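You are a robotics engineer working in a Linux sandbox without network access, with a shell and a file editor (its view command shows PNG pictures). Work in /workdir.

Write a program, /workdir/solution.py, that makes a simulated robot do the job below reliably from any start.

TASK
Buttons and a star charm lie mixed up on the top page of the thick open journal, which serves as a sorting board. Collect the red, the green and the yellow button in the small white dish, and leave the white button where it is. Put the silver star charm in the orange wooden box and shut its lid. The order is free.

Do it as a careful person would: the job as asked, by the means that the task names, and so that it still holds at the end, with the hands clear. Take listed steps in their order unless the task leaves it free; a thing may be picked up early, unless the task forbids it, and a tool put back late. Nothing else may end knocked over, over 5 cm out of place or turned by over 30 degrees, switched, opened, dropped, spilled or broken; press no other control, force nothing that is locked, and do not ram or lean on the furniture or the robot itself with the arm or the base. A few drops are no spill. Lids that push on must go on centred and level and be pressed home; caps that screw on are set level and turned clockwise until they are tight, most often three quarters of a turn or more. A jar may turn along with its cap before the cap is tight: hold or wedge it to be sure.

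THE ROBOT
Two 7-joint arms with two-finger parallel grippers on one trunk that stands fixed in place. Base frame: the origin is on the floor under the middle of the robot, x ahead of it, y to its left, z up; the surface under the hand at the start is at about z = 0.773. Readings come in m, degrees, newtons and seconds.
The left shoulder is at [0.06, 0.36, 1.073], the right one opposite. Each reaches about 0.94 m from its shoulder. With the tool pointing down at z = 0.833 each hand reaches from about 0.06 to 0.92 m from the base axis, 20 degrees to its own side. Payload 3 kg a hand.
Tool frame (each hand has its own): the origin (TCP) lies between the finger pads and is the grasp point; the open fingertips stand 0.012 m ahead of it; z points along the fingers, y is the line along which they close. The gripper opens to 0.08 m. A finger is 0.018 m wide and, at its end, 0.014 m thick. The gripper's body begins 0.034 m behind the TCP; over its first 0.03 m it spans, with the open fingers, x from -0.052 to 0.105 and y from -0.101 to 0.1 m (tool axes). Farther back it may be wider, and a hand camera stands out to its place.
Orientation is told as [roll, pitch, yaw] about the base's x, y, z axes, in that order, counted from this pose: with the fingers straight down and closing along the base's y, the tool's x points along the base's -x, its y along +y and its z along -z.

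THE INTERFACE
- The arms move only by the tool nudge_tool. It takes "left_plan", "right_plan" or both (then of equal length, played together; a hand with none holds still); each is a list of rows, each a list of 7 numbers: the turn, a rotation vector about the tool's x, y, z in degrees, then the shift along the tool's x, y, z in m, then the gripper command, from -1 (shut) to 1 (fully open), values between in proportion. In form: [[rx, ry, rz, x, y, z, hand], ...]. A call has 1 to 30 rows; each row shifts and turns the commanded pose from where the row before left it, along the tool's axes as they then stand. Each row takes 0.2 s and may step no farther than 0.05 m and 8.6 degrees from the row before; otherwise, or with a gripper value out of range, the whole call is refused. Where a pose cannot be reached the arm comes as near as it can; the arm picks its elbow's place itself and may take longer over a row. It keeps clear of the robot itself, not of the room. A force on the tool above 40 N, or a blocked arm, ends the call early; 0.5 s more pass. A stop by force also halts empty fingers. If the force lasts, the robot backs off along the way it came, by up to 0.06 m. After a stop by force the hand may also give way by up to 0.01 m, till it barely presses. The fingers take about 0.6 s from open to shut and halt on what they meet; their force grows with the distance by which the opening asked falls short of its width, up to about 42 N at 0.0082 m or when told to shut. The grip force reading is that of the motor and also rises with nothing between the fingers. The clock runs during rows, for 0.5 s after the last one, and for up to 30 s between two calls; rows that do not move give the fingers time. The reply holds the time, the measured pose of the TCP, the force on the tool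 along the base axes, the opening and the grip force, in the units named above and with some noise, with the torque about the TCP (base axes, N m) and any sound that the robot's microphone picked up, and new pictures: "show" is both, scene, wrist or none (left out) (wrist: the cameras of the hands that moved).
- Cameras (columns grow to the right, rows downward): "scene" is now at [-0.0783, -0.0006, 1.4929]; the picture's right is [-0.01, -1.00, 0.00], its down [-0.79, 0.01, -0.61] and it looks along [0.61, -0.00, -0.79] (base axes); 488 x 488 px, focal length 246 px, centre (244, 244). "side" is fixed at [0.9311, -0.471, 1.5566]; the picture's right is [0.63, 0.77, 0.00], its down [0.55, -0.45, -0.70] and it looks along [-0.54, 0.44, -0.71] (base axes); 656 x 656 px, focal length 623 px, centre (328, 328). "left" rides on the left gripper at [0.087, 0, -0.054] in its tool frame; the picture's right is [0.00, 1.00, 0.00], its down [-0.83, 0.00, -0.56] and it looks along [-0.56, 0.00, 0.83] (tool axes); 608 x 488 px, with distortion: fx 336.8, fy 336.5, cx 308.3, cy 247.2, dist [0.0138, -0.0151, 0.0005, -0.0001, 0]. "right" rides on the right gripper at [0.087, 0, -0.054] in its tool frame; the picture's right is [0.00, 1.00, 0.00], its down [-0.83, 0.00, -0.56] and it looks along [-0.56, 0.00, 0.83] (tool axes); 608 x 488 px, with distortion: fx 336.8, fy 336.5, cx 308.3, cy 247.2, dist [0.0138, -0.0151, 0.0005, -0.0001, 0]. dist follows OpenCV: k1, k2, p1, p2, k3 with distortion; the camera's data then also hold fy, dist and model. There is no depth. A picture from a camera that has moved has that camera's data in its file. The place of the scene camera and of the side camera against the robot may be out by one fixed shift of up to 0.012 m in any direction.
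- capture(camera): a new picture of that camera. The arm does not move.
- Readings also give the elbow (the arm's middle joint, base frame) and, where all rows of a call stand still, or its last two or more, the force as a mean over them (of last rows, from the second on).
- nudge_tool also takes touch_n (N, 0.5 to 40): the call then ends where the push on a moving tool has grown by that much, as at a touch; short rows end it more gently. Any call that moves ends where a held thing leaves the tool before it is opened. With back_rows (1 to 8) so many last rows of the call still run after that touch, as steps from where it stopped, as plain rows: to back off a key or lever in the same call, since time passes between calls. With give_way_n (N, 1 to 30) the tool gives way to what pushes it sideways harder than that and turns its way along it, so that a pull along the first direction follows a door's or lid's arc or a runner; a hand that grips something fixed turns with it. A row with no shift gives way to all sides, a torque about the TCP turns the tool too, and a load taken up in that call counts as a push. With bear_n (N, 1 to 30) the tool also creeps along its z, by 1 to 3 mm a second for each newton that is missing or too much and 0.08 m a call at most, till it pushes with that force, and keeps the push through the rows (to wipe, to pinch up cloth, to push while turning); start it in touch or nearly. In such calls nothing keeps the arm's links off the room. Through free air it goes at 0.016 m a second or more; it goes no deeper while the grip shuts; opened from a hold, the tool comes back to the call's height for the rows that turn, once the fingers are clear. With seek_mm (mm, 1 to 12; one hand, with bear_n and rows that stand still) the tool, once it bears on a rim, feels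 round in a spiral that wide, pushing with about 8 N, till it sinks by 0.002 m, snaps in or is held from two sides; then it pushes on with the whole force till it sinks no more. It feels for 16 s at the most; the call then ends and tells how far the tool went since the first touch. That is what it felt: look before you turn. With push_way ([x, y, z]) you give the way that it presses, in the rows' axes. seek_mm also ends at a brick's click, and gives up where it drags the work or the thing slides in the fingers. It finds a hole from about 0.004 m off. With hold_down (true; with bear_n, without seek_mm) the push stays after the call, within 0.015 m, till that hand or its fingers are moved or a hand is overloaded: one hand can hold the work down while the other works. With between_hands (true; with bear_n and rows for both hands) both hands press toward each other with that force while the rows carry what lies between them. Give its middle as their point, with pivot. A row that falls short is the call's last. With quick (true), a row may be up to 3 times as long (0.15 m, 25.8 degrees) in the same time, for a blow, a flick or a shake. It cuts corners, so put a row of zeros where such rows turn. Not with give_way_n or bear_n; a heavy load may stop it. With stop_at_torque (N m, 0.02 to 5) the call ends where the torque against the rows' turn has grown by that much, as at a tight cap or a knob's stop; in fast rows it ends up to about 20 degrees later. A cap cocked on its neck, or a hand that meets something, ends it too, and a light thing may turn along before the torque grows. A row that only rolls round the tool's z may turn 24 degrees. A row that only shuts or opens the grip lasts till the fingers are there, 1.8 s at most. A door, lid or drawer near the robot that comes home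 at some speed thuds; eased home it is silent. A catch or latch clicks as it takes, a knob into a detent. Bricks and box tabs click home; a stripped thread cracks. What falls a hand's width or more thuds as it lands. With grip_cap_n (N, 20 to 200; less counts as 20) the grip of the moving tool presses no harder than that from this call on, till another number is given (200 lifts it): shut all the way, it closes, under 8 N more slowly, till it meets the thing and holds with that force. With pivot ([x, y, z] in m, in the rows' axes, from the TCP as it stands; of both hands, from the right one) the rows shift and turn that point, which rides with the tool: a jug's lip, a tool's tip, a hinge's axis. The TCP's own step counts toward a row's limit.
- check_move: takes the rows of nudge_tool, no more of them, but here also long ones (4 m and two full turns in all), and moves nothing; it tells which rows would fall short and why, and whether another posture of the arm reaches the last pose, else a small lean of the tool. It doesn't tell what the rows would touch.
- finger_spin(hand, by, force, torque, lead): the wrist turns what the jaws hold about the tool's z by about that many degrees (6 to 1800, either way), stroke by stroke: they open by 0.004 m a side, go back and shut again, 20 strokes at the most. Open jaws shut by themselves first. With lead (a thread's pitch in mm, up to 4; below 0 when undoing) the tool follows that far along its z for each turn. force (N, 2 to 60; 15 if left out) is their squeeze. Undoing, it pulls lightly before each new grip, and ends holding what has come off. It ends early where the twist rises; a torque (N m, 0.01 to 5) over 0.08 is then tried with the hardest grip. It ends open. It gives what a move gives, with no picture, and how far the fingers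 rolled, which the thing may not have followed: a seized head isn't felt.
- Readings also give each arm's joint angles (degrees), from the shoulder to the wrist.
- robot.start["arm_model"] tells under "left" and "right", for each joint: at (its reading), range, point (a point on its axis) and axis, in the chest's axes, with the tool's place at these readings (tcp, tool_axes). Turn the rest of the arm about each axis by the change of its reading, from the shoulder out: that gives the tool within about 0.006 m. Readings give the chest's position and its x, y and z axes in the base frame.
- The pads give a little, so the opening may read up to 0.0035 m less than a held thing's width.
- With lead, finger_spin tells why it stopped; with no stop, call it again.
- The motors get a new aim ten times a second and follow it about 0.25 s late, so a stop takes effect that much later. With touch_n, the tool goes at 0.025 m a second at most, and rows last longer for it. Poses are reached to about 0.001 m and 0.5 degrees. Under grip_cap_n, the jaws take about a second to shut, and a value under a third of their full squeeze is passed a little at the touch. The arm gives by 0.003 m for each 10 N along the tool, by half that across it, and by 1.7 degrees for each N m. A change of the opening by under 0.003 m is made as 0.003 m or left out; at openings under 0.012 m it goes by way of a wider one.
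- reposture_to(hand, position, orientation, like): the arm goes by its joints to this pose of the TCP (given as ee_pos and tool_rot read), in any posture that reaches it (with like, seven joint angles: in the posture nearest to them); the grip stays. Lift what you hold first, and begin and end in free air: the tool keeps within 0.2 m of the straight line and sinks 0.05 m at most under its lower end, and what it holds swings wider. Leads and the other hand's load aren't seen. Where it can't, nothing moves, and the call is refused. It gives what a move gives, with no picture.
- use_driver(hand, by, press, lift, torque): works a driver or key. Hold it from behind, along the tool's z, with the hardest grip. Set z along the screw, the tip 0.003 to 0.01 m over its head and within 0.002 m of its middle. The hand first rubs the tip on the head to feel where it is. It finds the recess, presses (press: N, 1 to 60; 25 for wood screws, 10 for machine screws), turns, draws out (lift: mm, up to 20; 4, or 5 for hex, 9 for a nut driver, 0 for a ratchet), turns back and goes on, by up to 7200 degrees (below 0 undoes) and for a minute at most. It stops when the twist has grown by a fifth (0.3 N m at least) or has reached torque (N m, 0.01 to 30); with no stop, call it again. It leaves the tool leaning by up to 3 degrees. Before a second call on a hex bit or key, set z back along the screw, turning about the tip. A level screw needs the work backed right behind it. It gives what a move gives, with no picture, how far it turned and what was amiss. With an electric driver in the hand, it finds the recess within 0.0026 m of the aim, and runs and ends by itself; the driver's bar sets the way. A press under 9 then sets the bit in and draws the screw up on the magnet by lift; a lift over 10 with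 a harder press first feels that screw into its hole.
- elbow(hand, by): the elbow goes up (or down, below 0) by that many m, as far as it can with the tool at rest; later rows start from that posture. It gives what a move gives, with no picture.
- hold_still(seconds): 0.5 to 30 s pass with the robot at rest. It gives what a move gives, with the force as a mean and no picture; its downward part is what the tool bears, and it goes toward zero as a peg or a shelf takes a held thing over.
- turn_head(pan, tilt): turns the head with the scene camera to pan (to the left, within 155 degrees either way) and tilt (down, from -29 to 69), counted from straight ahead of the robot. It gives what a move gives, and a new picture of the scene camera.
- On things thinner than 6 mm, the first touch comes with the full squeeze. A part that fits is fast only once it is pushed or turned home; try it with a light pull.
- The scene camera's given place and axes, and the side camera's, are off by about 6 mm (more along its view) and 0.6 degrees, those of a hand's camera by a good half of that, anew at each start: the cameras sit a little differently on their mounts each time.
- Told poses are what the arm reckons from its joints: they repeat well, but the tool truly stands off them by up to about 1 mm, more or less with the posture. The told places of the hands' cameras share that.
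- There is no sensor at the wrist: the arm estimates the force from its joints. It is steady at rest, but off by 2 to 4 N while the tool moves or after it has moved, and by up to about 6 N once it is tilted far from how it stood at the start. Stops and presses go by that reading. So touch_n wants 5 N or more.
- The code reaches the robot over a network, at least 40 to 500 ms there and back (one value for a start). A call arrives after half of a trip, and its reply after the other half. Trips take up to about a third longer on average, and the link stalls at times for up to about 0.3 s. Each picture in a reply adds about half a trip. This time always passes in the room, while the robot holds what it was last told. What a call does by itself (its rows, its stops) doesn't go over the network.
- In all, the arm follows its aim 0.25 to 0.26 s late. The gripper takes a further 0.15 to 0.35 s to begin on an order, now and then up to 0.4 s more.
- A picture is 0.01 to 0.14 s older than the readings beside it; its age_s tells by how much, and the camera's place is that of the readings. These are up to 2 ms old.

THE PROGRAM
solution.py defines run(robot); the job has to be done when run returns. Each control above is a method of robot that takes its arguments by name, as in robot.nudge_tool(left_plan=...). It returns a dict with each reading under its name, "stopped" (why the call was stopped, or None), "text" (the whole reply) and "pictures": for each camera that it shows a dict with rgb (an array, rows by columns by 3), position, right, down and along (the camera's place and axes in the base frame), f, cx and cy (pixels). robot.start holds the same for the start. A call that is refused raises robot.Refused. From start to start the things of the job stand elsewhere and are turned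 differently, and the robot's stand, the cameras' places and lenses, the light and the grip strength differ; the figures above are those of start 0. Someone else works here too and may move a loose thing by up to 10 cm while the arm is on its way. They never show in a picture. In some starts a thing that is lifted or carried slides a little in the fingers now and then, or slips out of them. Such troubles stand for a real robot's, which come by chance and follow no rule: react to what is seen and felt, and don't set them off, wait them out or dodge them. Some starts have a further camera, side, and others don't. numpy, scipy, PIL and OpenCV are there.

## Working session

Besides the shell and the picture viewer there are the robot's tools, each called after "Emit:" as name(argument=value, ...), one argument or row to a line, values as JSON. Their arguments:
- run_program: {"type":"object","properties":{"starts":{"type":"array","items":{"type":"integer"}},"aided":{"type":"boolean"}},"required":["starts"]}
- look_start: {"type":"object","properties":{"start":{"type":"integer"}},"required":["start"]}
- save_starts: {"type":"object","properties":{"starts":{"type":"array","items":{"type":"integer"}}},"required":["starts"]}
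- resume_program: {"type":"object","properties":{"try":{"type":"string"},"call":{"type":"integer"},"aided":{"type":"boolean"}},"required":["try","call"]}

Start 0 reads:
t: 0.0
left_ee_pos: [0.5447, 0.2813, 1.0126]
left_tool_rot: [0.0, 0.0, 0.0]
left_wrist_force: [0.0, 0.0, 0.0]
left_wrist_torque: [0.0, 0.0, 0.0]
left_gripper_width: 0.0799
left_gripper_force: 0.0
left_joint angles: [5.9, -5.5, 3.3, 134.2, 0.4, 51.3, 9.0]
left_elbow: [0.1108, 0.3499, 1.3951]
right_ee_pos: [0.5504, -0.1848, 1.066]
right_tool_rot: [0.0, 0.0, 0.1]
right_wrist_force: [0.0, 0.0, 0.0]
right_wrist_torque: [0.0, 0.0, 0.0]
right_gripper_width: 0.0799
right_gripper_force: 0.1
right_joint angles: [14.8, -4.2, 4.8, 124.3, 0.4, 60.0, 19.3]
right_elbow: [0.1149, -0.3381, 1.3939]
chest position: [0.0001, 0.0001, 1.0732]
chest axes: [[1.0, 0.0, 0.0], [0.0, 1.0, 0.0], [0.0, 0.0, 1.0]]
head pan, tilt: [-0.4, 52.3]
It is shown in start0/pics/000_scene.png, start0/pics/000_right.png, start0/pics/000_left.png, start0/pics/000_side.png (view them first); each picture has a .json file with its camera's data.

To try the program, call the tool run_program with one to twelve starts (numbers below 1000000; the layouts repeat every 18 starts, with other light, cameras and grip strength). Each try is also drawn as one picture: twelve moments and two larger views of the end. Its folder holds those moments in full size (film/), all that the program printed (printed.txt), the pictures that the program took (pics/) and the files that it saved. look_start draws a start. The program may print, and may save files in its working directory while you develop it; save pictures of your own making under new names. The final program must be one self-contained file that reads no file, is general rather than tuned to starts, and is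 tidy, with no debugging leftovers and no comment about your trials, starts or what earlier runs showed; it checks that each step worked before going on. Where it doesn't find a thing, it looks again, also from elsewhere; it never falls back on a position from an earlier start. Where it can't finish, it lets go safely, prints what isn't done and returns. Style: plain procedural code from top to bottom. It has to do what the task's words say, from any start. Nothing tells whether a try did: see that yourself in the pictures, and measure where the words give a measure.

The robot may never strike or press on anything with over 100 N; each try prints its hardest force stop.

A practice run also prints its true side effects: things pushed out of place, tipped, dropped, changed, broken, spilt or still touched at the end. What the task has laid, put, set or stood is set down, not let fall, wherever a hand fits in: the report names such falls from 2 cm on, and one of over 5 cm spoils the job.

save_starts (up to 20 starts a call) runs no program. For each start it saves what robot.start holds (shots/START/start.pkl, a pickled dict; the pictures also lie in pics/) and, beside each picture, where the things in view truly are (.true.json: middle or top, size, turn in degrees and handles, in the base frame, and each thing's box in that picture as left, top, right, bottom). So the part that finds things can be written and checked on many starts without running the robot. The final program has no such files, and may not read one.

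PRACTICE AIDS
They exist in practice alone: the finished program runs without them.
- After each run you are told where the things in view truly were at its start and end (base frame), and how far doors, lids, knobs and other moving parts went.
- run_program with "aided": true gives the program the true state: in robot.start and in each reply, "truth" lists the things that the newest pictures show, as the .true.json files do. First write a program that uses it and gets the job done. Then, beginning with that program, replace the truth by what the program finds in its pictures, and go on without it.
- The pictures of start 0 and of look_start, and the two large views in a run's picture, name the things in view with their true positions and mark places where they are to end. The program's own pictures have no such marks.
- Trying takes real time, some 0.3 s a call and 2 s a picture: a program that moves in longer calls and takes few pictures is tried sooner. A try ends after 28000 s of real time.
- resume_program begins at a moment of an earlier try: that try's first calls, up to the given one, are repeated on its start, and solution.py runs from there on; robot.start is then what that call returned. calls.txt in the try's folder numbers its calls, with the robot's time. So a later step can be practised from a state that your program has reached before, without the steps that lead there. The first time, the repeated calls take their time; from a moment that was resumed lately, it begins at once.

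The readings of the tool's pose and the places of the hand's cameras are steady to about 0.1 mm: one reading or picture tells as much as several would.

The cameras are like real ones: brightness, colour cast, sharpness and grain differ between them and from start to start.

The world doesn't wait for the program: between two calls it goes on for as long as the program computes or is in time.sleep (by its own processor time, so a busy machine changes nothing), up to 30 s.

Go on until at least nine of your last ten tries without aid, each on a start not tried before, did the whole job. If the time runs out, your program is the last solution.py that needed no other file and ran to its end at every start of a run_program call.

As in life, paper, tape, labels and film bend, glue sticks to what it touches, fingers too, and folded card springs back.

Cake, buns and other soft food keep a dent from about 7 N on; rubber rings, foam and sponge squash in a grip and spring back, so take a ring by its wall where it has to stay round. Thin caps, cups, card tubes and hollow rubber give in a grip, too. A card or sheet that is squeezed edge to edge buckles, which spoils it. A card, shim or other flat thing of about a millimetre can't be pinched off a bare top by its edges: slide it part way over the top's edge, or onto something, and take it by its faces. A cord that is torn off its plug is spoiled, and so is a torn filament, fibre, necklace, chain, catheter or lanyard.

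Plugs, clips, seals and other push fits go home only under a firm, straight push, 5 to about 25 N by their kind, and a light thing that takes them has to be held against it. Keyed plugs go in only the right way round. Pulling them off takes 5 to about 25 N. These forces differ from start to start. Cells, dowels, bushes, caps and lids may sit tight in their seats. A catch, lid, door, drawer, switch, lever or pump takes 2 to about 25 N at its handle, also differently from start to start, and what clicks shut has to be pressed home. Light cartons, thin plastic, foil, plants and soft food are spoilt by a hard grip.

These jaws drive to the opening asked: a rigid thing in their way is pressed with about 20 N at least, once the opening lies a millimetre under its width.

```bash
cd /workdir; ls -laR . | head -60; for f in start0/pics/*.json; do echo $f; cat $f; echo; done; nproc; python3 -c "import cv2, numpy, scipy; print(cv2.__version__, numpy.__version__, scipy.__version__)"
```

```text
.:
total 16
drwxr-xr-x  4 agent agent 4096 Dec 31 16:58 .
drwxr-xr-x 22 root  root  4096 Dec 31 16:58 ..
drwxr-xr-x  2 agent agent 4096 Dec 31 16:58 pics
drwxr-xr-x  3 agent agent 4096 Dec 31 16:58 start0

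./pics:
total 8
drwxr-xr-x 2 agent agent 4096 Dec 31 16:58 .
drwxr-xr-x 4 agent agent 4096 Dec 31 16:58 ..

./start0:
total 12
drwxr-xr-x 3 agent agent 4096 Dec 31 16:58 .
drwxr-xr-x 4 agent agent 4096 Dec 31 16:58 ..
drwxr-xr-x 2 agent agent 4096 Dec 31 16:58 pics

./start0/pics:
total 1940
drwxr-xr-x 2 agent agent   4096 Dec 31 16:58 .
drwxr-xr-x 3 agent agent   4096 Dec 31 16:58 ..
-rw-r--r-- 1 agent agent    274 Jan  1  1970 000_left.json
-rw-r--r-- 1 agent agent 430339 Jan  1  1970 000_left.png
-rw-r--r-- 1 agent agent    275 Jan  1  1970 000_right.json
-rw-r--r-- 1 agent agent 405417 Jan  1  1970 000_right.png
-rw-r--r-- 1 agent agent    198 Jan  1  1970 000_scene.json
-rw-r--r-- 1 agent agent 369851 Jan  1  1970 000_scene.png
-rw-r--r-- 1 agent agent    193 Jan  1  1970 000_side.json
-rw-r--r-- 1 agent agent 749514 Jan  1  1970 000_side.png
start0/pics/000_left.json
{"position": [0.4577, 0.2807, 1.0664], "right": [-0.0011, 1.0, 0.0012], "down": [0.8263, 0.0003, 0.5633], "along": [0.5633, 0.0017, -0.8263], "f": 336.8, "cx": 308.3, "cy": 247.2, "fy": 336.5, "dist": [0.0138, -0.0151, 0.0005, -0.0001, 0], "model": "radial", "age_s": 0.047}
start0/pics/000_right.json
{"position": [0.4644, -0.1848, 1.1196], "right": [-0.0011, 1.0, 0.0013], "down": [0.8268, 0.0002, 0.5624], "along": [0.5624, 0.0017, -0.8268], "f": 336.8, "cx": 308.3, "cy": 247.2, "fy": 336.5, "dist": [0.0138, -0.0151, 0.0005, -0.0001, 0], "model": "radial", "age_s": 0.022}
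start0/pics/000_scene.json
{"position": [-0.0783, -0.0006, 1.4929], "right": [-0.0072, -1.0, 0.0], "down": [-0.7917, 0.0057, -0.6109], "along": [0.6109, -0.0044, -0.7917], "f": 245.7, "cx": 244.0, "cy": 244.0, "age_s": 0.026}
start0/pics/000_side.json
{"position": [0.9311, -0.471, 1.5566], "right": [0.6343, 0.7731, 0.0], "down": [0.5522, -0.453, -0.7], "along": [-0.5412, 0.4439, -0.7142], "f": 623.0, "cx": 328.0, "cy": 328.0, "age_s": 0.035}
2
4.12.0 2.3.5 1.16.1
```

View /workdir/start0/pics/000_scene.png

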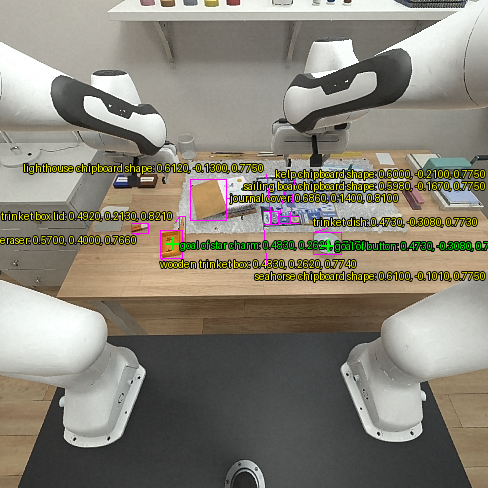

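View /workdir/start0/pics/000_right.png

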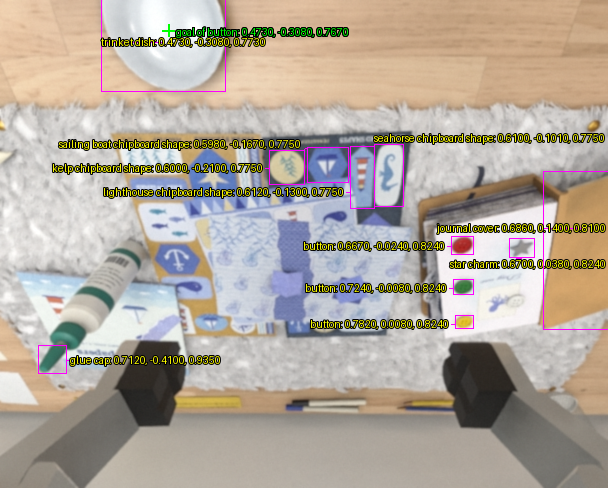

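View /workdir/start0/pics/000_left.png

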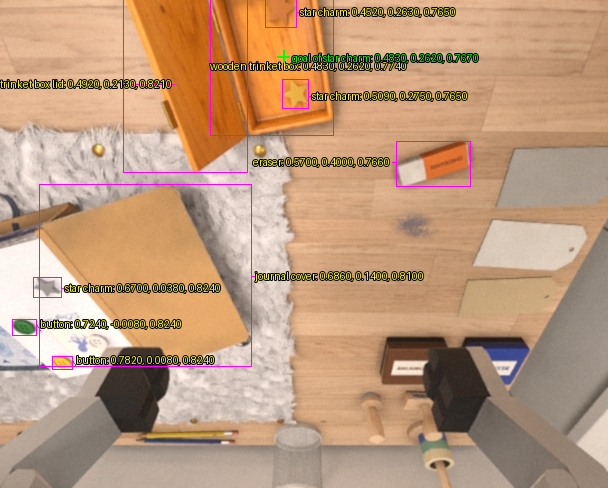

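View /workdir/start0/pics/000_side.png

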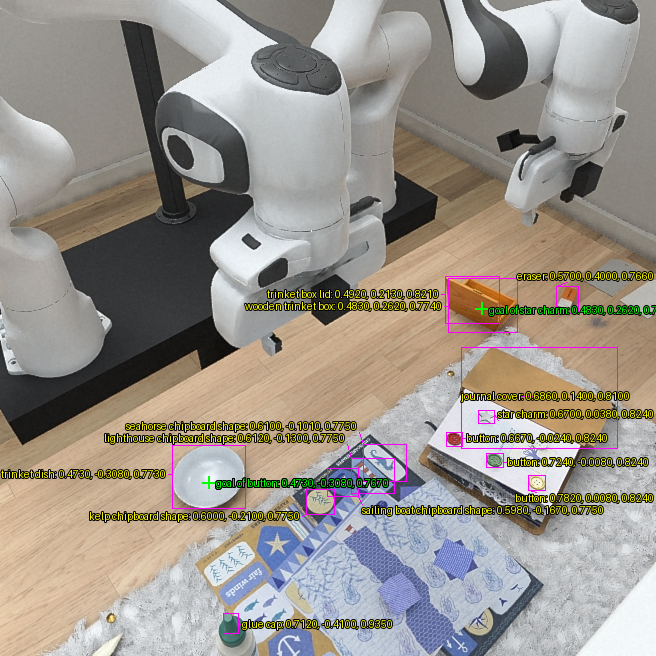

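Emit:
save_starts(
  starts=[0,1,2,3,4,5,6,7,8,9,10,11,12,13,14,15,16,17],
)

```text
shots/0: start.pkl, pics/000_scene.true.json, pics/000_right.true.json, pics/000_left.true.json, pics/000_side.true.json
shots/1: start.pkl, pics/000_scene.true.json, pics/000_right.true.json, pics/000_left.true.json, pics/000_side.true.json
shots/2: start.pkl, pics/000_scene.true.json, pics/000_right.true.json, pics/000_left.true.json, pics/000_side.true.json
shots/3: start.pkl, pics/000_scene.true.json, pics/000_right.true.json, pics/000_left.true.json, pics/000_side.true.json
shots/4: start.pkl, pics/000_scene.true.json, pics/000_right.true.json, pics/000_left.true.json, pics/000_side.true.json
shots/5: start.pkl, pics/000_scene.true.json, pics/000_right.true.json, pics/000_left.true.json, pics/000_side.true.json
shots/6: start.pkl, pics/000_scene.true.json, pics/000_right.true.json, pics/000_left.true.json, pics/000_side.true.json
shots/7: start.pkl, pics/000_scene.true.json, pics/000_right.true.json, pics/000_left.true.json, pics/000_side.true.json
shots/8: start.pkl, pics/000_scene.true.json, pics/000_right.true.json, pics/000_left.true.json, pics/000_side.true.json
shots/9: start.pkl, pics/000_scene.true.json, pics/000_right.true.json, pics/000_left.true.json, pics/000_side.true.json
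shots/10: start.pkl, pics/000_scene.true.json, pics/000_right.true.json, pics/000_left.true.json, pics/000_side.true.json
shots/11: start.pkl, pics/000_scene.true.json, pics/000_right.true.json, pics/000_left.true.json, pics/000_side.true.json
shots/12: start.pkl, pics/000_scene.true.json, pics/000_right.true.json, pics/000_left.true.json, pics/000_side.true.json
shots/13: start.pkl, pics/000_scene.true.json, pics/000_right.true.json, pics/000_left.true.json, pics/000_side.true.json
shots/14: start.pkl, pics/000_scene.true.json, pics/000_right.true.json, pics/000_left.true.json, pics/000_side.true.json
shots/15: start.pkl, pics/000_scene.true.json, pics/000_right.true.json, pics/000_left.true.json, pics/000_side.true.json
shots/16: start.pkl, pics/000_scene.true.json, pics/000_right.true.json, pics/000_left.true.json, pics/000_side.true.json
shots/17: start.pkl, pics/000_scene.true.json, pics/000_right.true.json, pics/000_left.true.json, pics/000_side.true.json
```

```bash
cd /workdir; ls -R shots/0 shots/1; for f in shots/0/pics/*.true.json; do echo $f; cat $f; echo; done; python3 -c "
import pickle
d=pickle.load(open('shots/0/start.pkl','rb'))
for k,v in d.items():
    if k=='pictures':
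        for c,p in v.items(): print(c,{a:(b if a!='rgb' else b.shape) for a,b in p.items()})
    else: print(k,v)
"
```

```text
shots/0:
pics
start.pkl

shots/0/pics:
000_left.json
000_left.png
000_left.true.json
000_right.json
000_right.png
000_right.true.json
000_scene.json
000_scene.png
000_scene.true.json
000_side.json
000_side.png
000_side.true.json

shots/1:
pics
start.pkl

shots/1/pics:
000_left.json
000_left.png
000_left.true.json
000_right.json
000_right.png
000_right.true.json
000_scene.json
000_scene.png
000_scene.true.json
000_side.json
000_side.png
000_side.true.json
shots/0/pics/000_left.true.json
{"time_s": 0.0, "things": [{"name": "star charm", "centre": [0.67, 0.038, 0.824], "size": [0.022, 0.023, 0.003], "yaw": -90.0, "tilt": 0, "foot_top_z": [0.822, 0.825], "box": [33, 277, 61, 297]}, {"name": "wooden trinket box", "centre": [0.483, 0.262, 0.774], "size": [0.1, 0.07, 0.028], "yaw": -169.0, "tilt": 0, "foot_top_z": [0.76, 0.788], "box": [210, -4, 333, 135]}, {"name": "trinket box lid", "centre": [0.492, 0.213, 0.821], "handles": [[0.506, 0.202, 0.857]], "moves": "turns", "axis": [0.98, 0.19, 0.0], "pivot": [0.49, 0.227, 0.788], "now": 110.0, "shut_open": [0.0, 110.0], "box": [123, -4, 247, 172]}, {"name": "button", "centre": [0.667, -0.024, 0.824], "size": [0.022, 0.021, 0.004], "yaw": -90.0, "tilt": 0, "foot_top_z": [0.822, 0.826]}, {"name": "trinket dish", "centre": [0.473, -0.308, 0.773], "size": [0.1, 0.098, 0.025], "yaw": 82.0, "tilt": 0, "foot_top_z": [0.76, 0.785]}, {"name": "button", "centre": [0.724, -0.008, 0.824], "size": [0.022, 0.021, 0.004], "yaw": -90.0, "tilt": 0, "foot_top_z": [0.822, 0.826], "box": [12, 319, 36, 335]}, {"name": "button", "centre": [0.782, 0.008, 0.824], "size": [0.022, 0.021, 0.004], "yaw": -90.0, "tilt": 0, "foot_top_z":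 [0.822, 0.826], "box": [52, 356, 72, 369]}, {"name": "star charm", "centre": [0.509, 0.275, 0.765], "size": [0.022, 0.023, 0.003], "yaw": -160.0, "tilt": 0, "foot_top_z": [0.764, 0.767], "box": [282, 79, 308, 108]}, {"name": "star charm", "centre": [0.452, 0.263, 0.765], "size": [0.022, 0.023, 0.003], "yaw": -120.0, "tilt": 0, "foot_top_z": [0.764, 0.767], "box": [265, -4, 296, 27]}, {"name": "eraser", "centre": [0.57, 0.4, 0.766], "size": [0.062, 0.022, 0.012], "yaw": -70.0, "tilt": 0, "foot_top_z": [0.76, 0.772], "box": [396, 141, 470, 186]}, {"name": "journal cover", "centre": [0.686, 0.14, 0.81], "handles": [[0.672, 0.195, 0.8]], "moves": "turns", "axis": [-0.96, -0.27, 0.0], "pivot": [0.697, 0.083, 0.824], "now": 190.0, "shut_open": [0.0, 190.0], "box": [39, 184, 251, 366]}, {"name": "sailing boat chipboard shape", "centre": [0.598, -0.167, 0.775], "size": [0.044, 0.04, 0.001], "yaw": -90.0, "tilt": 0, "foot_top_z": [0.774, 0.775]}, {"name": "kelp chipboard shape", "centre": [0.6, -0.21, 0.775], "size": [0.037, 0.037, 0.001], "yaw": -90.0, "tilt": 0, "foot_top_z": [0.774, 0.775]}, {"name": "lighthouse chipboard shape", "centre": [0.612, -0.13, 0.775], "size": [0.028, 0.071, 0.001], "yaw": -90.0, "tilt": 0, "foot_top_z": [0.774, 0.775]}, {"name": "glue cap", "centre": [0.712, -0.41, 0.935], "size": [0.014, 0.014, 0.021], "yaw": 162.0, "tilt": 0, "foot_top_z": [0.925, 0.946]}, {"name": "seahorse chipboard shape", "centre": [0.61, -0.101, 0.775], "size": [0.029, 0.071, 0.001], "yaw": -90.0, "tilt": 0, "foot_top_z": [0.774, 0.775]}]}
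shots/0/pics/000_right.true.json
{"time_s": 0.0, "things": [{"name": "star charm", "centre": [0.67, 0.038, 0.824], "size": [0.022, 0.023, 0.003], "yaw": -90.0, "tilt": 0, "foot_top_z": [0.822, 0.825], "box": [509, 238, 534, 257]}, {"name": "wooden trinket box", "centre": [0.483, 0.262, 0.774], "size": [0.1, 0.07, 0.028], "yaw": -169.0, "tilt": 0, "foot_top_z": [0.76, 0.788]}, {"name": "trinket box lid", "centre": [0.492, 0.213, 0.821], "handles": [[0.506, 0.202, 0.857]], "moves": "turns", "axis": [0.98, 0.19, 0.0], "pivot": [0.49, 0.227, 0.788], "now": 110.0, "shut_open": [0.0, 110.0]}, {"name": "button", "centre": [0.667, -0.024, 0.824], "size": [0.022, 0.021, 0.004], "yaw": -90.0, "tilt": 0, "foot_top_z": [0.822, 0.826], "box": [451, 236, 473, 254]}, {"name": "trinket dish", "centre": [0.473, -0.308, 0.773], "size": [0.1, 0.098, 0.025], "yaw": 82.0, "tilt": 0, "foot_top_z": [0.76, 0.785], "box": [101, -4, 225, 91]}, {"name": "button", "centre": [0.724, -0.008, 0.824], "size": [0.022, 0.021, 0.004], "yaw": -90.0, "tilt": 0, "foot_top_z": [0.822, 0.826], "box": [453, 279, 473, 294]}, {"name": "button", "centre": [0.782, 0.008, 0.824], "size": [0.022, 0.021, 0.004], "yaw": -90.0, "tilt": 0, "foot_top_z": [0.822, 0.826], "box": [455, 315, 473, 328]}, {"name": "star charm", "centre": [0.509, 0.275, 0.765], "size": [0.022, 0.023, 0.003], "yaw": -160.0, "tilt": 0, "foot_top_z": [0.764, 0.767]}, {"name": "star charm", "centre": [0.452, 0.263, 0.765], "size": [0.022, 0.023, 0.003], "yaw": -120.0, "tilt": 0, "foot_top_z": [0.764, 0.767]}, {"name": "eraser", "centre": [0.57, 0.4, 0.766], "size": [0.062, 0.022, 0.012], "yaw": -70.0, "tilt": 0, "foot_top_z": [0.76, 0.772]}, {"name": "journal cover", "centre": [0.686, 0.14, 0.81], "handles": [[0.672, 0.195, 0.8]], "moves": "turns",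 "axis": [-0.96, -0.27, 0.0], "pivot": [0.697, 0.083, 0.824], "now": 190.0, "shut_open": [0.0, 190.0], "box": [543, 171, 622, 329]}, {"name": "sailing boat chipboard shape", "centre": [0.598, -0.167, 0.775], "size": [0.044, 0.04, 0.001], "yaw": -90.0, "tilt": 0, "foot_top_z": [0.774, 0.775], "box": [307, 147, 348, 182]}, {"name": "kelp chipboard shape", "centre": [0.6, -0.21, 0.775], "size": [0.037, 0.037, 0.001], "yaw": -90.0, "tilt": 0, "foot_top_z": [0.774, 0.775], "box": [269, 150, 304, 184]}, {"name": "lighthouse chipboard shape", "centre": [0.612, -0.13, 0.775], "size": [0.028, 0.071, 0.001], "yaw": -90.0, "tilt": 0, "foot_top_z": [0.774, 0.775], "box": [350, 146, 374, 208]}, {"name": "glue cap", "centre": [0.712, -0.41, 0.935], "size": [0.014, 0.014, 0.021], "yaw": 162.0, "tilt": 0, "foot_top_z": [0.925, 0.946], "box": [38, 345, 66, 373]}, {"name": "seahorse chipboard shape", "centre": [0.61, -0.101, 0.775], "size": [0.029, 0.071, 0.001], "yaw": -90.0, "tilt": 0, "foot_top_z": [0.774, 0.775], "box": [374, 144, 403, 206]}]}
shots/0/pics/000_scene.true.json
{"time_s": 0.0, "things": [{"name": "star charm", "centre": [0.67, 0.038, 0.824], "size": [0.022, 0.023, 0.003], "yaw": -90.0, "tilt": 0, "foot_top_z": [0.822, 0.825]}, {"name": "wooden trinket box", "centre": [0.483, 0.262, 0.774], "size": [0.1, 0.07, 0.028], "yaw": -169.0, "tilt": 0, "foot_top_z": [0.76, 0.788], "box": [160, 230, 182, 258]}, {"name": "trinket box lid", "centre": [0.492, 0.213, 0.821], "handles": [[0.506, 0.202, 0.857]], "moves": "turns", "axis": [0.98, 0.19, 0.0], "pivot": [0.49, 0.227, 0.788], "now": 110.0, "shut_open": [0.0, 110.0], "box": [179, 216, 185, 250]}, {"name": "button", "centre": [0.667, -0.024, 0.824], "size": [0.022, 0.021, 0.004], "yaw": -90.0, "tilt": 0, "foot_top_z": [0.822, 0.826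]}, {"name": "trinket dish", "centre": [0.473, -0.308, 0.773], "size": [0.1, 0.098, 0.025], "yaw": 82.0, "tilt": 0, "foot_top_z": [0.76, 0.785], "box": [313, 232, 341, 254]}, {"name": "button", "centre": [0.724, -0.008, 0.824], "size": [0.022, 0.021, 0.004], "yaw": -90.0, "tilt": 0, "foot_top_z": [0.822, 0.826]}, {"name": "button", "centre": [0.782, 0.008, 0.824], "size": [0.022, 0.021, 0.004], "yaw": -90.0, "tilt": 0, "foot_top_z": [0.822, 0.826]}, {"name": "star charm", "centre": [0.509, 0.275, 0.765], "size": [0.022, 0.023, 0.003], "yaw": -160.0, "tilt": 0, "foot_top_z": [0.764, 0.767]}, {"name": "star charm", "centre": [0.452, 0.263, 0.765], "size": [0.022, 0.023, 0.003], "yaw": -120.0, "tilt": 0, "foot_top_z": [0.764, 0.767]}, {"name": "eraser", "centre": [0.57, 0.4, 0.766], "size": [0.062, 0.022, 0.012], "yaw": -70.0, "tilt": 0, "foot_top_z": [0.76, 0.772], "box": [131, 223, 148, 233]}, {"name": "journal cover", "centre": [0.686, 0.14, 0.81], "handles": [[0.672, 0.195, 0.8]], "moves": "turns", "axis": [-0.96, -0.27, 0.0], "pivot": [0.697, 0.083, 0.824], "now": 190.0, "shut_open": [0.0, 190.0], "box": [190, 179, 226, 220]}, {"name": "sailing boat chipboard shape", "centre": [0.598, -0.167, 0.775], "size": [0.044, 0.04, 0.001], "yaw": -90.0, "tilt": 0, "foot_top_z": [0.774, 0.775], "box": [279, 216, 289, 223]}, {"name": "kelp chipboard shape", "centre": [0.6, -0.21, 0.775], "size": [0.037, 0.037, 0.001], "yaw": -90.0, "tilt": 0, "foot_top_z": [0.774, 0.775], "box": [290, 216, 299, 223]}, {"name": "lighthouse chipboard shape", "centre": [0.612, -0.13, 0.775], "size": [0.028, 0.071, 0.001], "yaw": -90.0, "tilt": 0, "foot_top_z": [0.774, 0.775], "box": [270, 211, 278, 224]}, {"name": "glue cap", "centre": [0.712, -0.41, 0.935], "size": [0.014, 0.014, 0.021], "yaw": 162.0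, "tilt": 0, "foot_top_z": [0.925, 0.946]}, {"name": "seahorse chipboard shape", "centre": [0.61, -0.101, 0.775], "size": [0.029, 0.071, 0.001], "yaw": -90.0, "tilt": 0, "foot_top_z": [0.774, 0.775], "box": [263, 211, 271, 224]}]}
shots/0/pics/000_side.true.json
{"time_s": 0.0, "things": [{"name": "star charm", "centre": [0.67, 0.038, 0.824], "size": [0.022, 0.023, 0.003], "yaw": -90.0, "tilt": 0, "foot_top_z": [0.822, 0.825], "box": [478, 410, 494, 423]}, {"name": "wooden trinket box", "centre": [0.483, 0.262, 0.774], "size": [0.1, 0.07, 0.028], "yaw": -169.0, "tilt": 0, "foot_top_z": [0.76, 0.788], "box": [448, 278, 517, 332]}, {"name": "trinket box lid", "centre": [0.492, 0.213, 0.821], "handles": [[0.506, 0.202, 0.857]], "moves": "turns", "axis": [0.98, 0.19, 0.0], "pivot": [0.49, 0.227, 0.788], "now": 110.0, "shut_open": [0.0, 110.0], "box": [445, 276, 499, 323]}, {"name": "button", "centre": [0.667, -0.024, 0.824], "size": [0.022, 0.021, 0.004], "yaw": -90.0, "tilt": 0, "foot_top_z": [0.822, 0.826], "box": [446, 432, 462, 446]}, {"name": "trinket dish", "centre": [0.473, -0.308, 0.773], "size": [0.1, 0.098, 0.025], "yaw": 82.0, "tilt": 0, "foot_top_z": [0.76, 0.785], "box": [172, 445, 245, 508]}, {"name": "button", "centre": [0.724, -0.008, 0.824], "size": [0.022, 0.021, 0.004], "yaw": -90.0, "tilt": 0, "foot_top_z": [0.822, 0.826], "box": [486, 453, 503, 467]}, {"name": "button", "centre": [0.782, 0.008, 0.824], "size": [0.022, 0.021, 0.004], "yaw": -90.0, "tilt": 0, "foot_top_z": [0.822, 0.826], "box": [528, 475, 545, 490]}, {"name": "star charm", "centre": [0.509, 0.275, 0.765], "size": [0.022, 0.023, 0.003], "yaw": -160.0, "tilt": 0, "foot_top_z": [0.764, 0.767]}, {"name": "star charm", "centre": [0.452, 0.263, 0.765], "size": [0.022, 0.023, 0.003], "yaw": -120.0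, "tilt": 0, "foot_top_z": [0.764, 0.767]}, {"name": "eraser", "centre": [0.57, 0.4, 0.766], "size": [0.062, 0.022, 0.012], "yaw": -70.0, "tilt": 0, "foot_top_z": [0.76, 0.772], "box": [556, 286, 578, 313]}, {"name": "journal cover", "centre": [0.686, 0.14, 0.81], "handles": [[0.672, 0.195, 0.8]], "moves": "turns", "axis": [-0.96, -0.27, 0.0], "pivot": [0.697, 0.083, 0.824], "now": 190.0, "shut_open": [0.0, 190.0], "box": [461, 347, 617, 448]}, {"name": "sailing boat chipboard shape", "centre": [0.598, -0.167, 0.775], "size": [0.044, 0.04, 0.001], "yaw": -90.0, "tilt": 0, "foot_top_z": [0.774, 0.775], "box": [327, 468, 358, 496]}, {"name": "kelp chipboard shape", "centre": [0.6, -0.21, 0.775], "size": [0.037, 0.037, 0.001], "yaw": -90.0, "tilt": 0, "foot_top_z": [0.774, 0.775], "box": [306, 489, 334, 514]}, {"name": "lighthouse chipboard shape", "centre": [0.612, -0.13, 0.775], "size": [0.028, 0.071, 0.001], "yaw": -90.0, "tilt": 0, "foot_top_z": [0.774, 0.775], "box": [351, 458, 394, 493]}, {"name": "glue cap", "centre": [0.712, -0.41, 0.935], "size": [0.014, 0.014, 0.021], "yaw": 162.0, "tilt": 0, "foot_top_z": [0.925, 0.946], "box": [223, 613, 238, 633]}, {"name": "seahorse chipboard shape", "centre": [0.61, -0.101, 0.775], "size": [0.029, 0.071, 0.001], "yaw": -90.0, "tilt": 0, "foot_top_z": [0.774, 0.775], "box": [363, 444, 406, 481]}]}
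stopped None
text t: 0.0
left_ee_pos: [0.5447, 0.2813, 1.0126]
left_tool_rot: [0.0, 0.0, 0.0]
left_wrist_force: [0.0, 0.0, 0.0]
left_wrist_torque: [0.0, 0.0, 0.0]
left_gripper_width: 0.0799
left_gripper_force: 0.0
left_joint angles: [5.9, -5.5, 3.3, 134.2, 0.4, 51.3, 9.0]
left_elbow: [0.1108, 0.3499, 1.3951]
right_ee_pos: [0.5504, -0.1848, 1.066]
right_tool_rot: [0.0, 0.0, 0.1]
right_wrist_force: [0.0, 0.0, 0.0]
right_wrist_torque: [0.0, 0.0, 0.0]
right_gripper_width: 0.0799
right_gripper_force: 0.1
right_joint angles: [14.8, -4.2, 4.8, 124.3, 0.4, 60.0, 19.3]
right_elbow: [0.1149, -0.3381, 1.3939]
chest position: [0.0001, 0.0001, 1.0732]
chest axes: [[1.0, 0.0, 0.0], [0.0, 1.0, 0.0], [0.0, 0.0, 1.0]]
head pan, tilt: [-0.4, 52.3]
t 0.0
left_ee_pos [0.5447, 0.2813, 1.0126]
left_tool_rot [0.0, 0.0, 0.0]
left_wrist_force [0.0, 0.0, 0.0]
left_wrist_torque [0.0, 0.0, 0.0]
left_gripper_width 0.0799
left_gripper_force 0.0
left_joint angles [5.9, -5.5, 3.3, 134.2, 0.4, 51.3, 9.0]
left_elbow [0.1108, 0.3499, 1.3951]
right_ee_pos [0.5504, -0.1848, 1.066]
right_tool_rot [0.0, 0.0, 0.1]
right_wrist_force [0.0, 0.0, 0.0]
right_wrist_torque [0.0, 0.0, 0.0]
right_gripper_width 0.0799
right_gripper_force 0.1
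right_joint angles [14.8, -4.2, 4.8, 124.3, 0.4, 60.0, 19.3]
right_elbow [0.1149, -0.3381, 1.3939]
chest position [0.0001, 0.0001, 1.0732]
chest axes [[1.0, 0.0, 0.0], [0.0, 1.0, 0.0], [0.0, 0.0, 1.0]]
head pan, tilt [-0.4, 52.3]
scene {'position': array([-7.8300e-02, -6.0000e-04,  1.4929e+00]), 'right': array([-0.0072, -1.    ,  0.    ]), 'down': array([-0.7917,  0.0057, -0.6109]), 'along': array([ 0.6109, -0.0044, -0.7917]), 'f': 245.7, 'cx': 244.0, 'cy': 244.0, 'age_s': 0.026, 'rgb': (488, 488, 3)}
right {'position': array([ 0.4644, -0.1848,  1.1196]), 'right': array([-0.0011,  1.    ,  0.0013]), 'down': array([8.268e-01, 2.000e-04, 5.624e-01]), 'along': array([ 0.5624,  0.0017, -0.8268]), 'f': 336.8, 'cx': 308.3, 'cy': 247.2, 'fy': 336.5, 'dist': array([ 0.0138, -0.0151,  0.0005, -0.0001,  0.    ]), 'model': 'radial', 'age_s': 0.022, 'rgb': (488, 608, 3)}
left {'position': array([0.4577, 0.2807, 1.0664]), 'right': array([-0.0011,  1.    ,  0.0012]), 'down': array([8.263e-01, 3.000e-04, 5.633e-01]), 'along': array([ 0.5633,  0.0017, -0.8263]), 'f': 336.8, 'cx': 308.3, 'cy': 247.2, 'fy': 336.5, 'dist': array([ 0.0138, -0.0151,  0.0005, -0.0001,  0.    ]), 'model': 'radial', 'age_s': 0.047, 'rgb': (488, 608, 3)}
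side {'position': array([ 0.9311, -0.471 ,  1.5566]), 'right': array([0.6343, 0.7731, 0.    ]), 'down': array([ 0.5522, -0.453 , -0.7   ]), 'along': array([-0.5412,  0.4439, -0.7142]), 'f': 623.0, 'cx': 328.0, 'cy': 328.0, 'age_s': 0.035, 'rgb': (656, 656, 3)}
arm_model {'left': {'at': [5.92, -5.5, 3.29, 134.22, 0.42, 51.26, 8.98], 'range': [[-164.0, 164.0], [-99.0, 99.0], [-164.0, 164.0], [6.0, 174.0], [-164.0, 164.0], [-33.0, 179.0], [-209.0, 119.0]], 'point': [[0.06, 0.36, 0.0], [0.06, 0.36, 0.0], [0.0299, 0.3631, 0.3145], [0.1109, 0.35, 0.3224], [0.4577, 0.2948, 0.1466], [0.4577, 0.2948, 0.1466], [0.5447, 0.2811, 0.0396]], 'axis': [[0.0, 0.0, -1.0], [0.1032, 0.9947, 0.0], [0.0954, -0.0099, -0.9954], [0.1598, 0.9871, 0.0055], [-0.7707, 0.1213, 0.6256], [0.1553, 0.9879, -0.0002], [-0.0002, 0.0003, 1.0]], 'slides': [False, False, False, False, False, False, False], 'tcp': [0.5447, 0.2811, -0.0604], 'tool_axes': [[-1.0, -0.0007, -0.0002], [-0.0007, 1.0, -0.0003], [0.0002, -0.0003, -1.0]]}, 'right': {'at': [14.77, -4.19, 4.8, 124.27, 0.41, 59.95, 19.3], 'range': [[-164.0, 164.0], [-99.0, 99.0], [-164.0, 164.0], [6.0, 174.0], [-164.0, 164.0], [-33.0, 179.0], [-209.0, 119.0]], 'point': [[0.06, -0.36, 0.0], [0.06, -0.36, 0.0], [0.0377, -0.3659, 0.3152], [0.1152, -0.3383, 0.3212], [0.4675, -0.2139, 0.2], [0.4675, -0.2139, 0.2], [0.5504, -0.1848, 0.093]], 'axis': [[0.0, 0.0, 1.0], [-0.255, 0.9669, 0.0], [-0.0707, -0.0186, 0.9973], [-0.3348, 0.9423, -0.0061], [0.8163, 0.2868, -0.5014], [-0.3314, 0.9435, 0.0], [-0.0007, -0.0002, -1.0]], 'slides': [False, False, False, False, False, False, False], 'tcp': [0.5504, -0.1848, -0.007], 'tool_axes': [[-1.0, -0.0009, 0.0007], [-0.0009, 1.0, -0.0002], [-0.0007, -0.0002, -1.0]]}}
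```

```bash
cd /workdir; cat > summ.py <<'E'
import json,pickle,glob,sys
import numpy as np
for s in map(int,sys.argv[1:]):
    d=pickle.load(open(f'shots/{s}/start.pkl','rb'))
    T={}
    for f in glob.glob(f'shots/{s}/pics/*.true.json'):
        for t in json.load(open(f))['things']:
            T[(t['name'],tuple(t['centre']))]=t
    print('==',s,list(d['pictures']),'L',d['left_ee_pos'],'R',d['right_ee_pos'],d['chest position'],d['head pan, tilt'])
    for (n,c),t in sorted(T.items()):
        if 'chipboard' in n or n in('eraser',): continue
        if 'pivot' in t: print('  ',n,c,'ax',t['axis'][:2],'piv',t['pivot'],t['now'],t['handles'])
        else: print('  ',n,c,t['size'],t['yaw'],t['foot_top_z'])
E
python3 summ.py 1 2 3 4 5 6 7 8
```

```text
== 1 ['scene', 'right', 'left', 'side'] L [0.545, 0.2666, 1.003] R [0.5355, -0.1607, 1.0142] [0.0, -0.0, 1.0729] [4.2, 48.6]
   button (0.617, -0.074, 0.824) [0.022, 0.021, 0.004] -90.0 [0.822, 0.826]
   button (0.674, -0.058, 0.824) [0.022, 0.021, 0.004] -90.0 [0.822, 0.826]
   button (0.732, -0.042, 0.824) [0.022, 0.021, 0.004] -90.0 [0.822, 0.826]
   first journal insert (0.664, -0.023, 0.817) ax [-0.96, -0.27] piv [0.647, 0.033, 0.812] -0.0 [[0.681, -0.082, 0.819]]
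   journal cover (0.636, 0.09, 0.81) ax [-0.96, -0.27] piv [0.647, 0.033, 0.824] 190.0 [[0.622, 0.145, 0.8]]
   star charm (0.62, -0.012, 0.824) [0.022, 0.023, 0.003] -90.0 [0.822, 0.825]
   trinket box lid (0.26, 0.122, 0.821) ax [0.74, -0.67] piv [0.27, 0.133, 0.788] 110.0 [[0.26, 0.104, 0.857]]
   trinket dish (0.349, -0.025, 0.773) [0.1, 0.098, 0.025] -139.0 [0.76, 0.785]
   wooden trinket box (0.294, 0.159, 0.774) [0.1, 0.07, 0.028] 138.0 [0.76, 0.788]
== 2 ['scene', 'right', 'left', 'side'] L [0.5543, 0.1715, 1.0025] R [0.4663, -0.2832, 1.0407] [-0.0002, 0.0, 1.073] [-8.8, 50.0]
   button (0.667, -0.074, 0.824) [0.022, 0.021, 0.004] -90.0 [0.822, 0.826]
   button (0.724, -0.058, 0.824) [0.022, 0.021, 0.004] -90.0 [0.822, 0.826]
   button (0.747, 0.01, 0.824) [0.022, 0.021, 0.004] -90.0 [0.822, 0.826]
   button (0.782, -0.042, 0.824) [0.022, 0.021, 0.004] -90.0 [0.822, 0.826]
   first journal insert (0.714, -0.023, 0.817) ax [-0.96, -0.27] piv [0.697, 0.033, 0.812] -0.0 [[0.731, -0.082, 0.819]]
   journal cover (0.686, 0.09, 0.81) ax [-0.96, -0.27] piv [0.697, 0.033, 0.824] 190.0 [[0.672, 0.145, 0.8]]
   star charm (0.499, 0.061, 0.765) [0.022, 0.023, 0.003] 150.0 [0.764, 0.767]
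   star charm (0.511, 0.005, 0.765) [0.022, 0.023, 0.003] 110.0 [0.764, 0.767]
   star charm (0.67, -0.012, 0.824) [0.022, 0.023, 0.003] -90.0 [0.822, 0.825]Traceback (most recent call last):
  File "/workdir/summ.py", line 13, in <module>
    else: print('  ',n,c,t['size'],t['yaw'],t['foot_top_z'])
                         ~^^^^^^^^
KeyError: 'size'
```

```bash
cd /workdir; python3 - <<'E'
import cv2,numpy as np
ims=[cv2.imread(f'shots/{s}/pics/000_scene.png')[130:310,70:420] for s in range(18)]
ims=[cv2.resize(i,None,fx=1.5,fy=1.5,interpolation=cv2.INTER_CUBIC) for i in ims]
cv2.imwrite('pics/m.png',np.vstack([np.hstack(ims[i*3:i*3+3]) for i in range(6)]))
E
```

```text
(no output)
```

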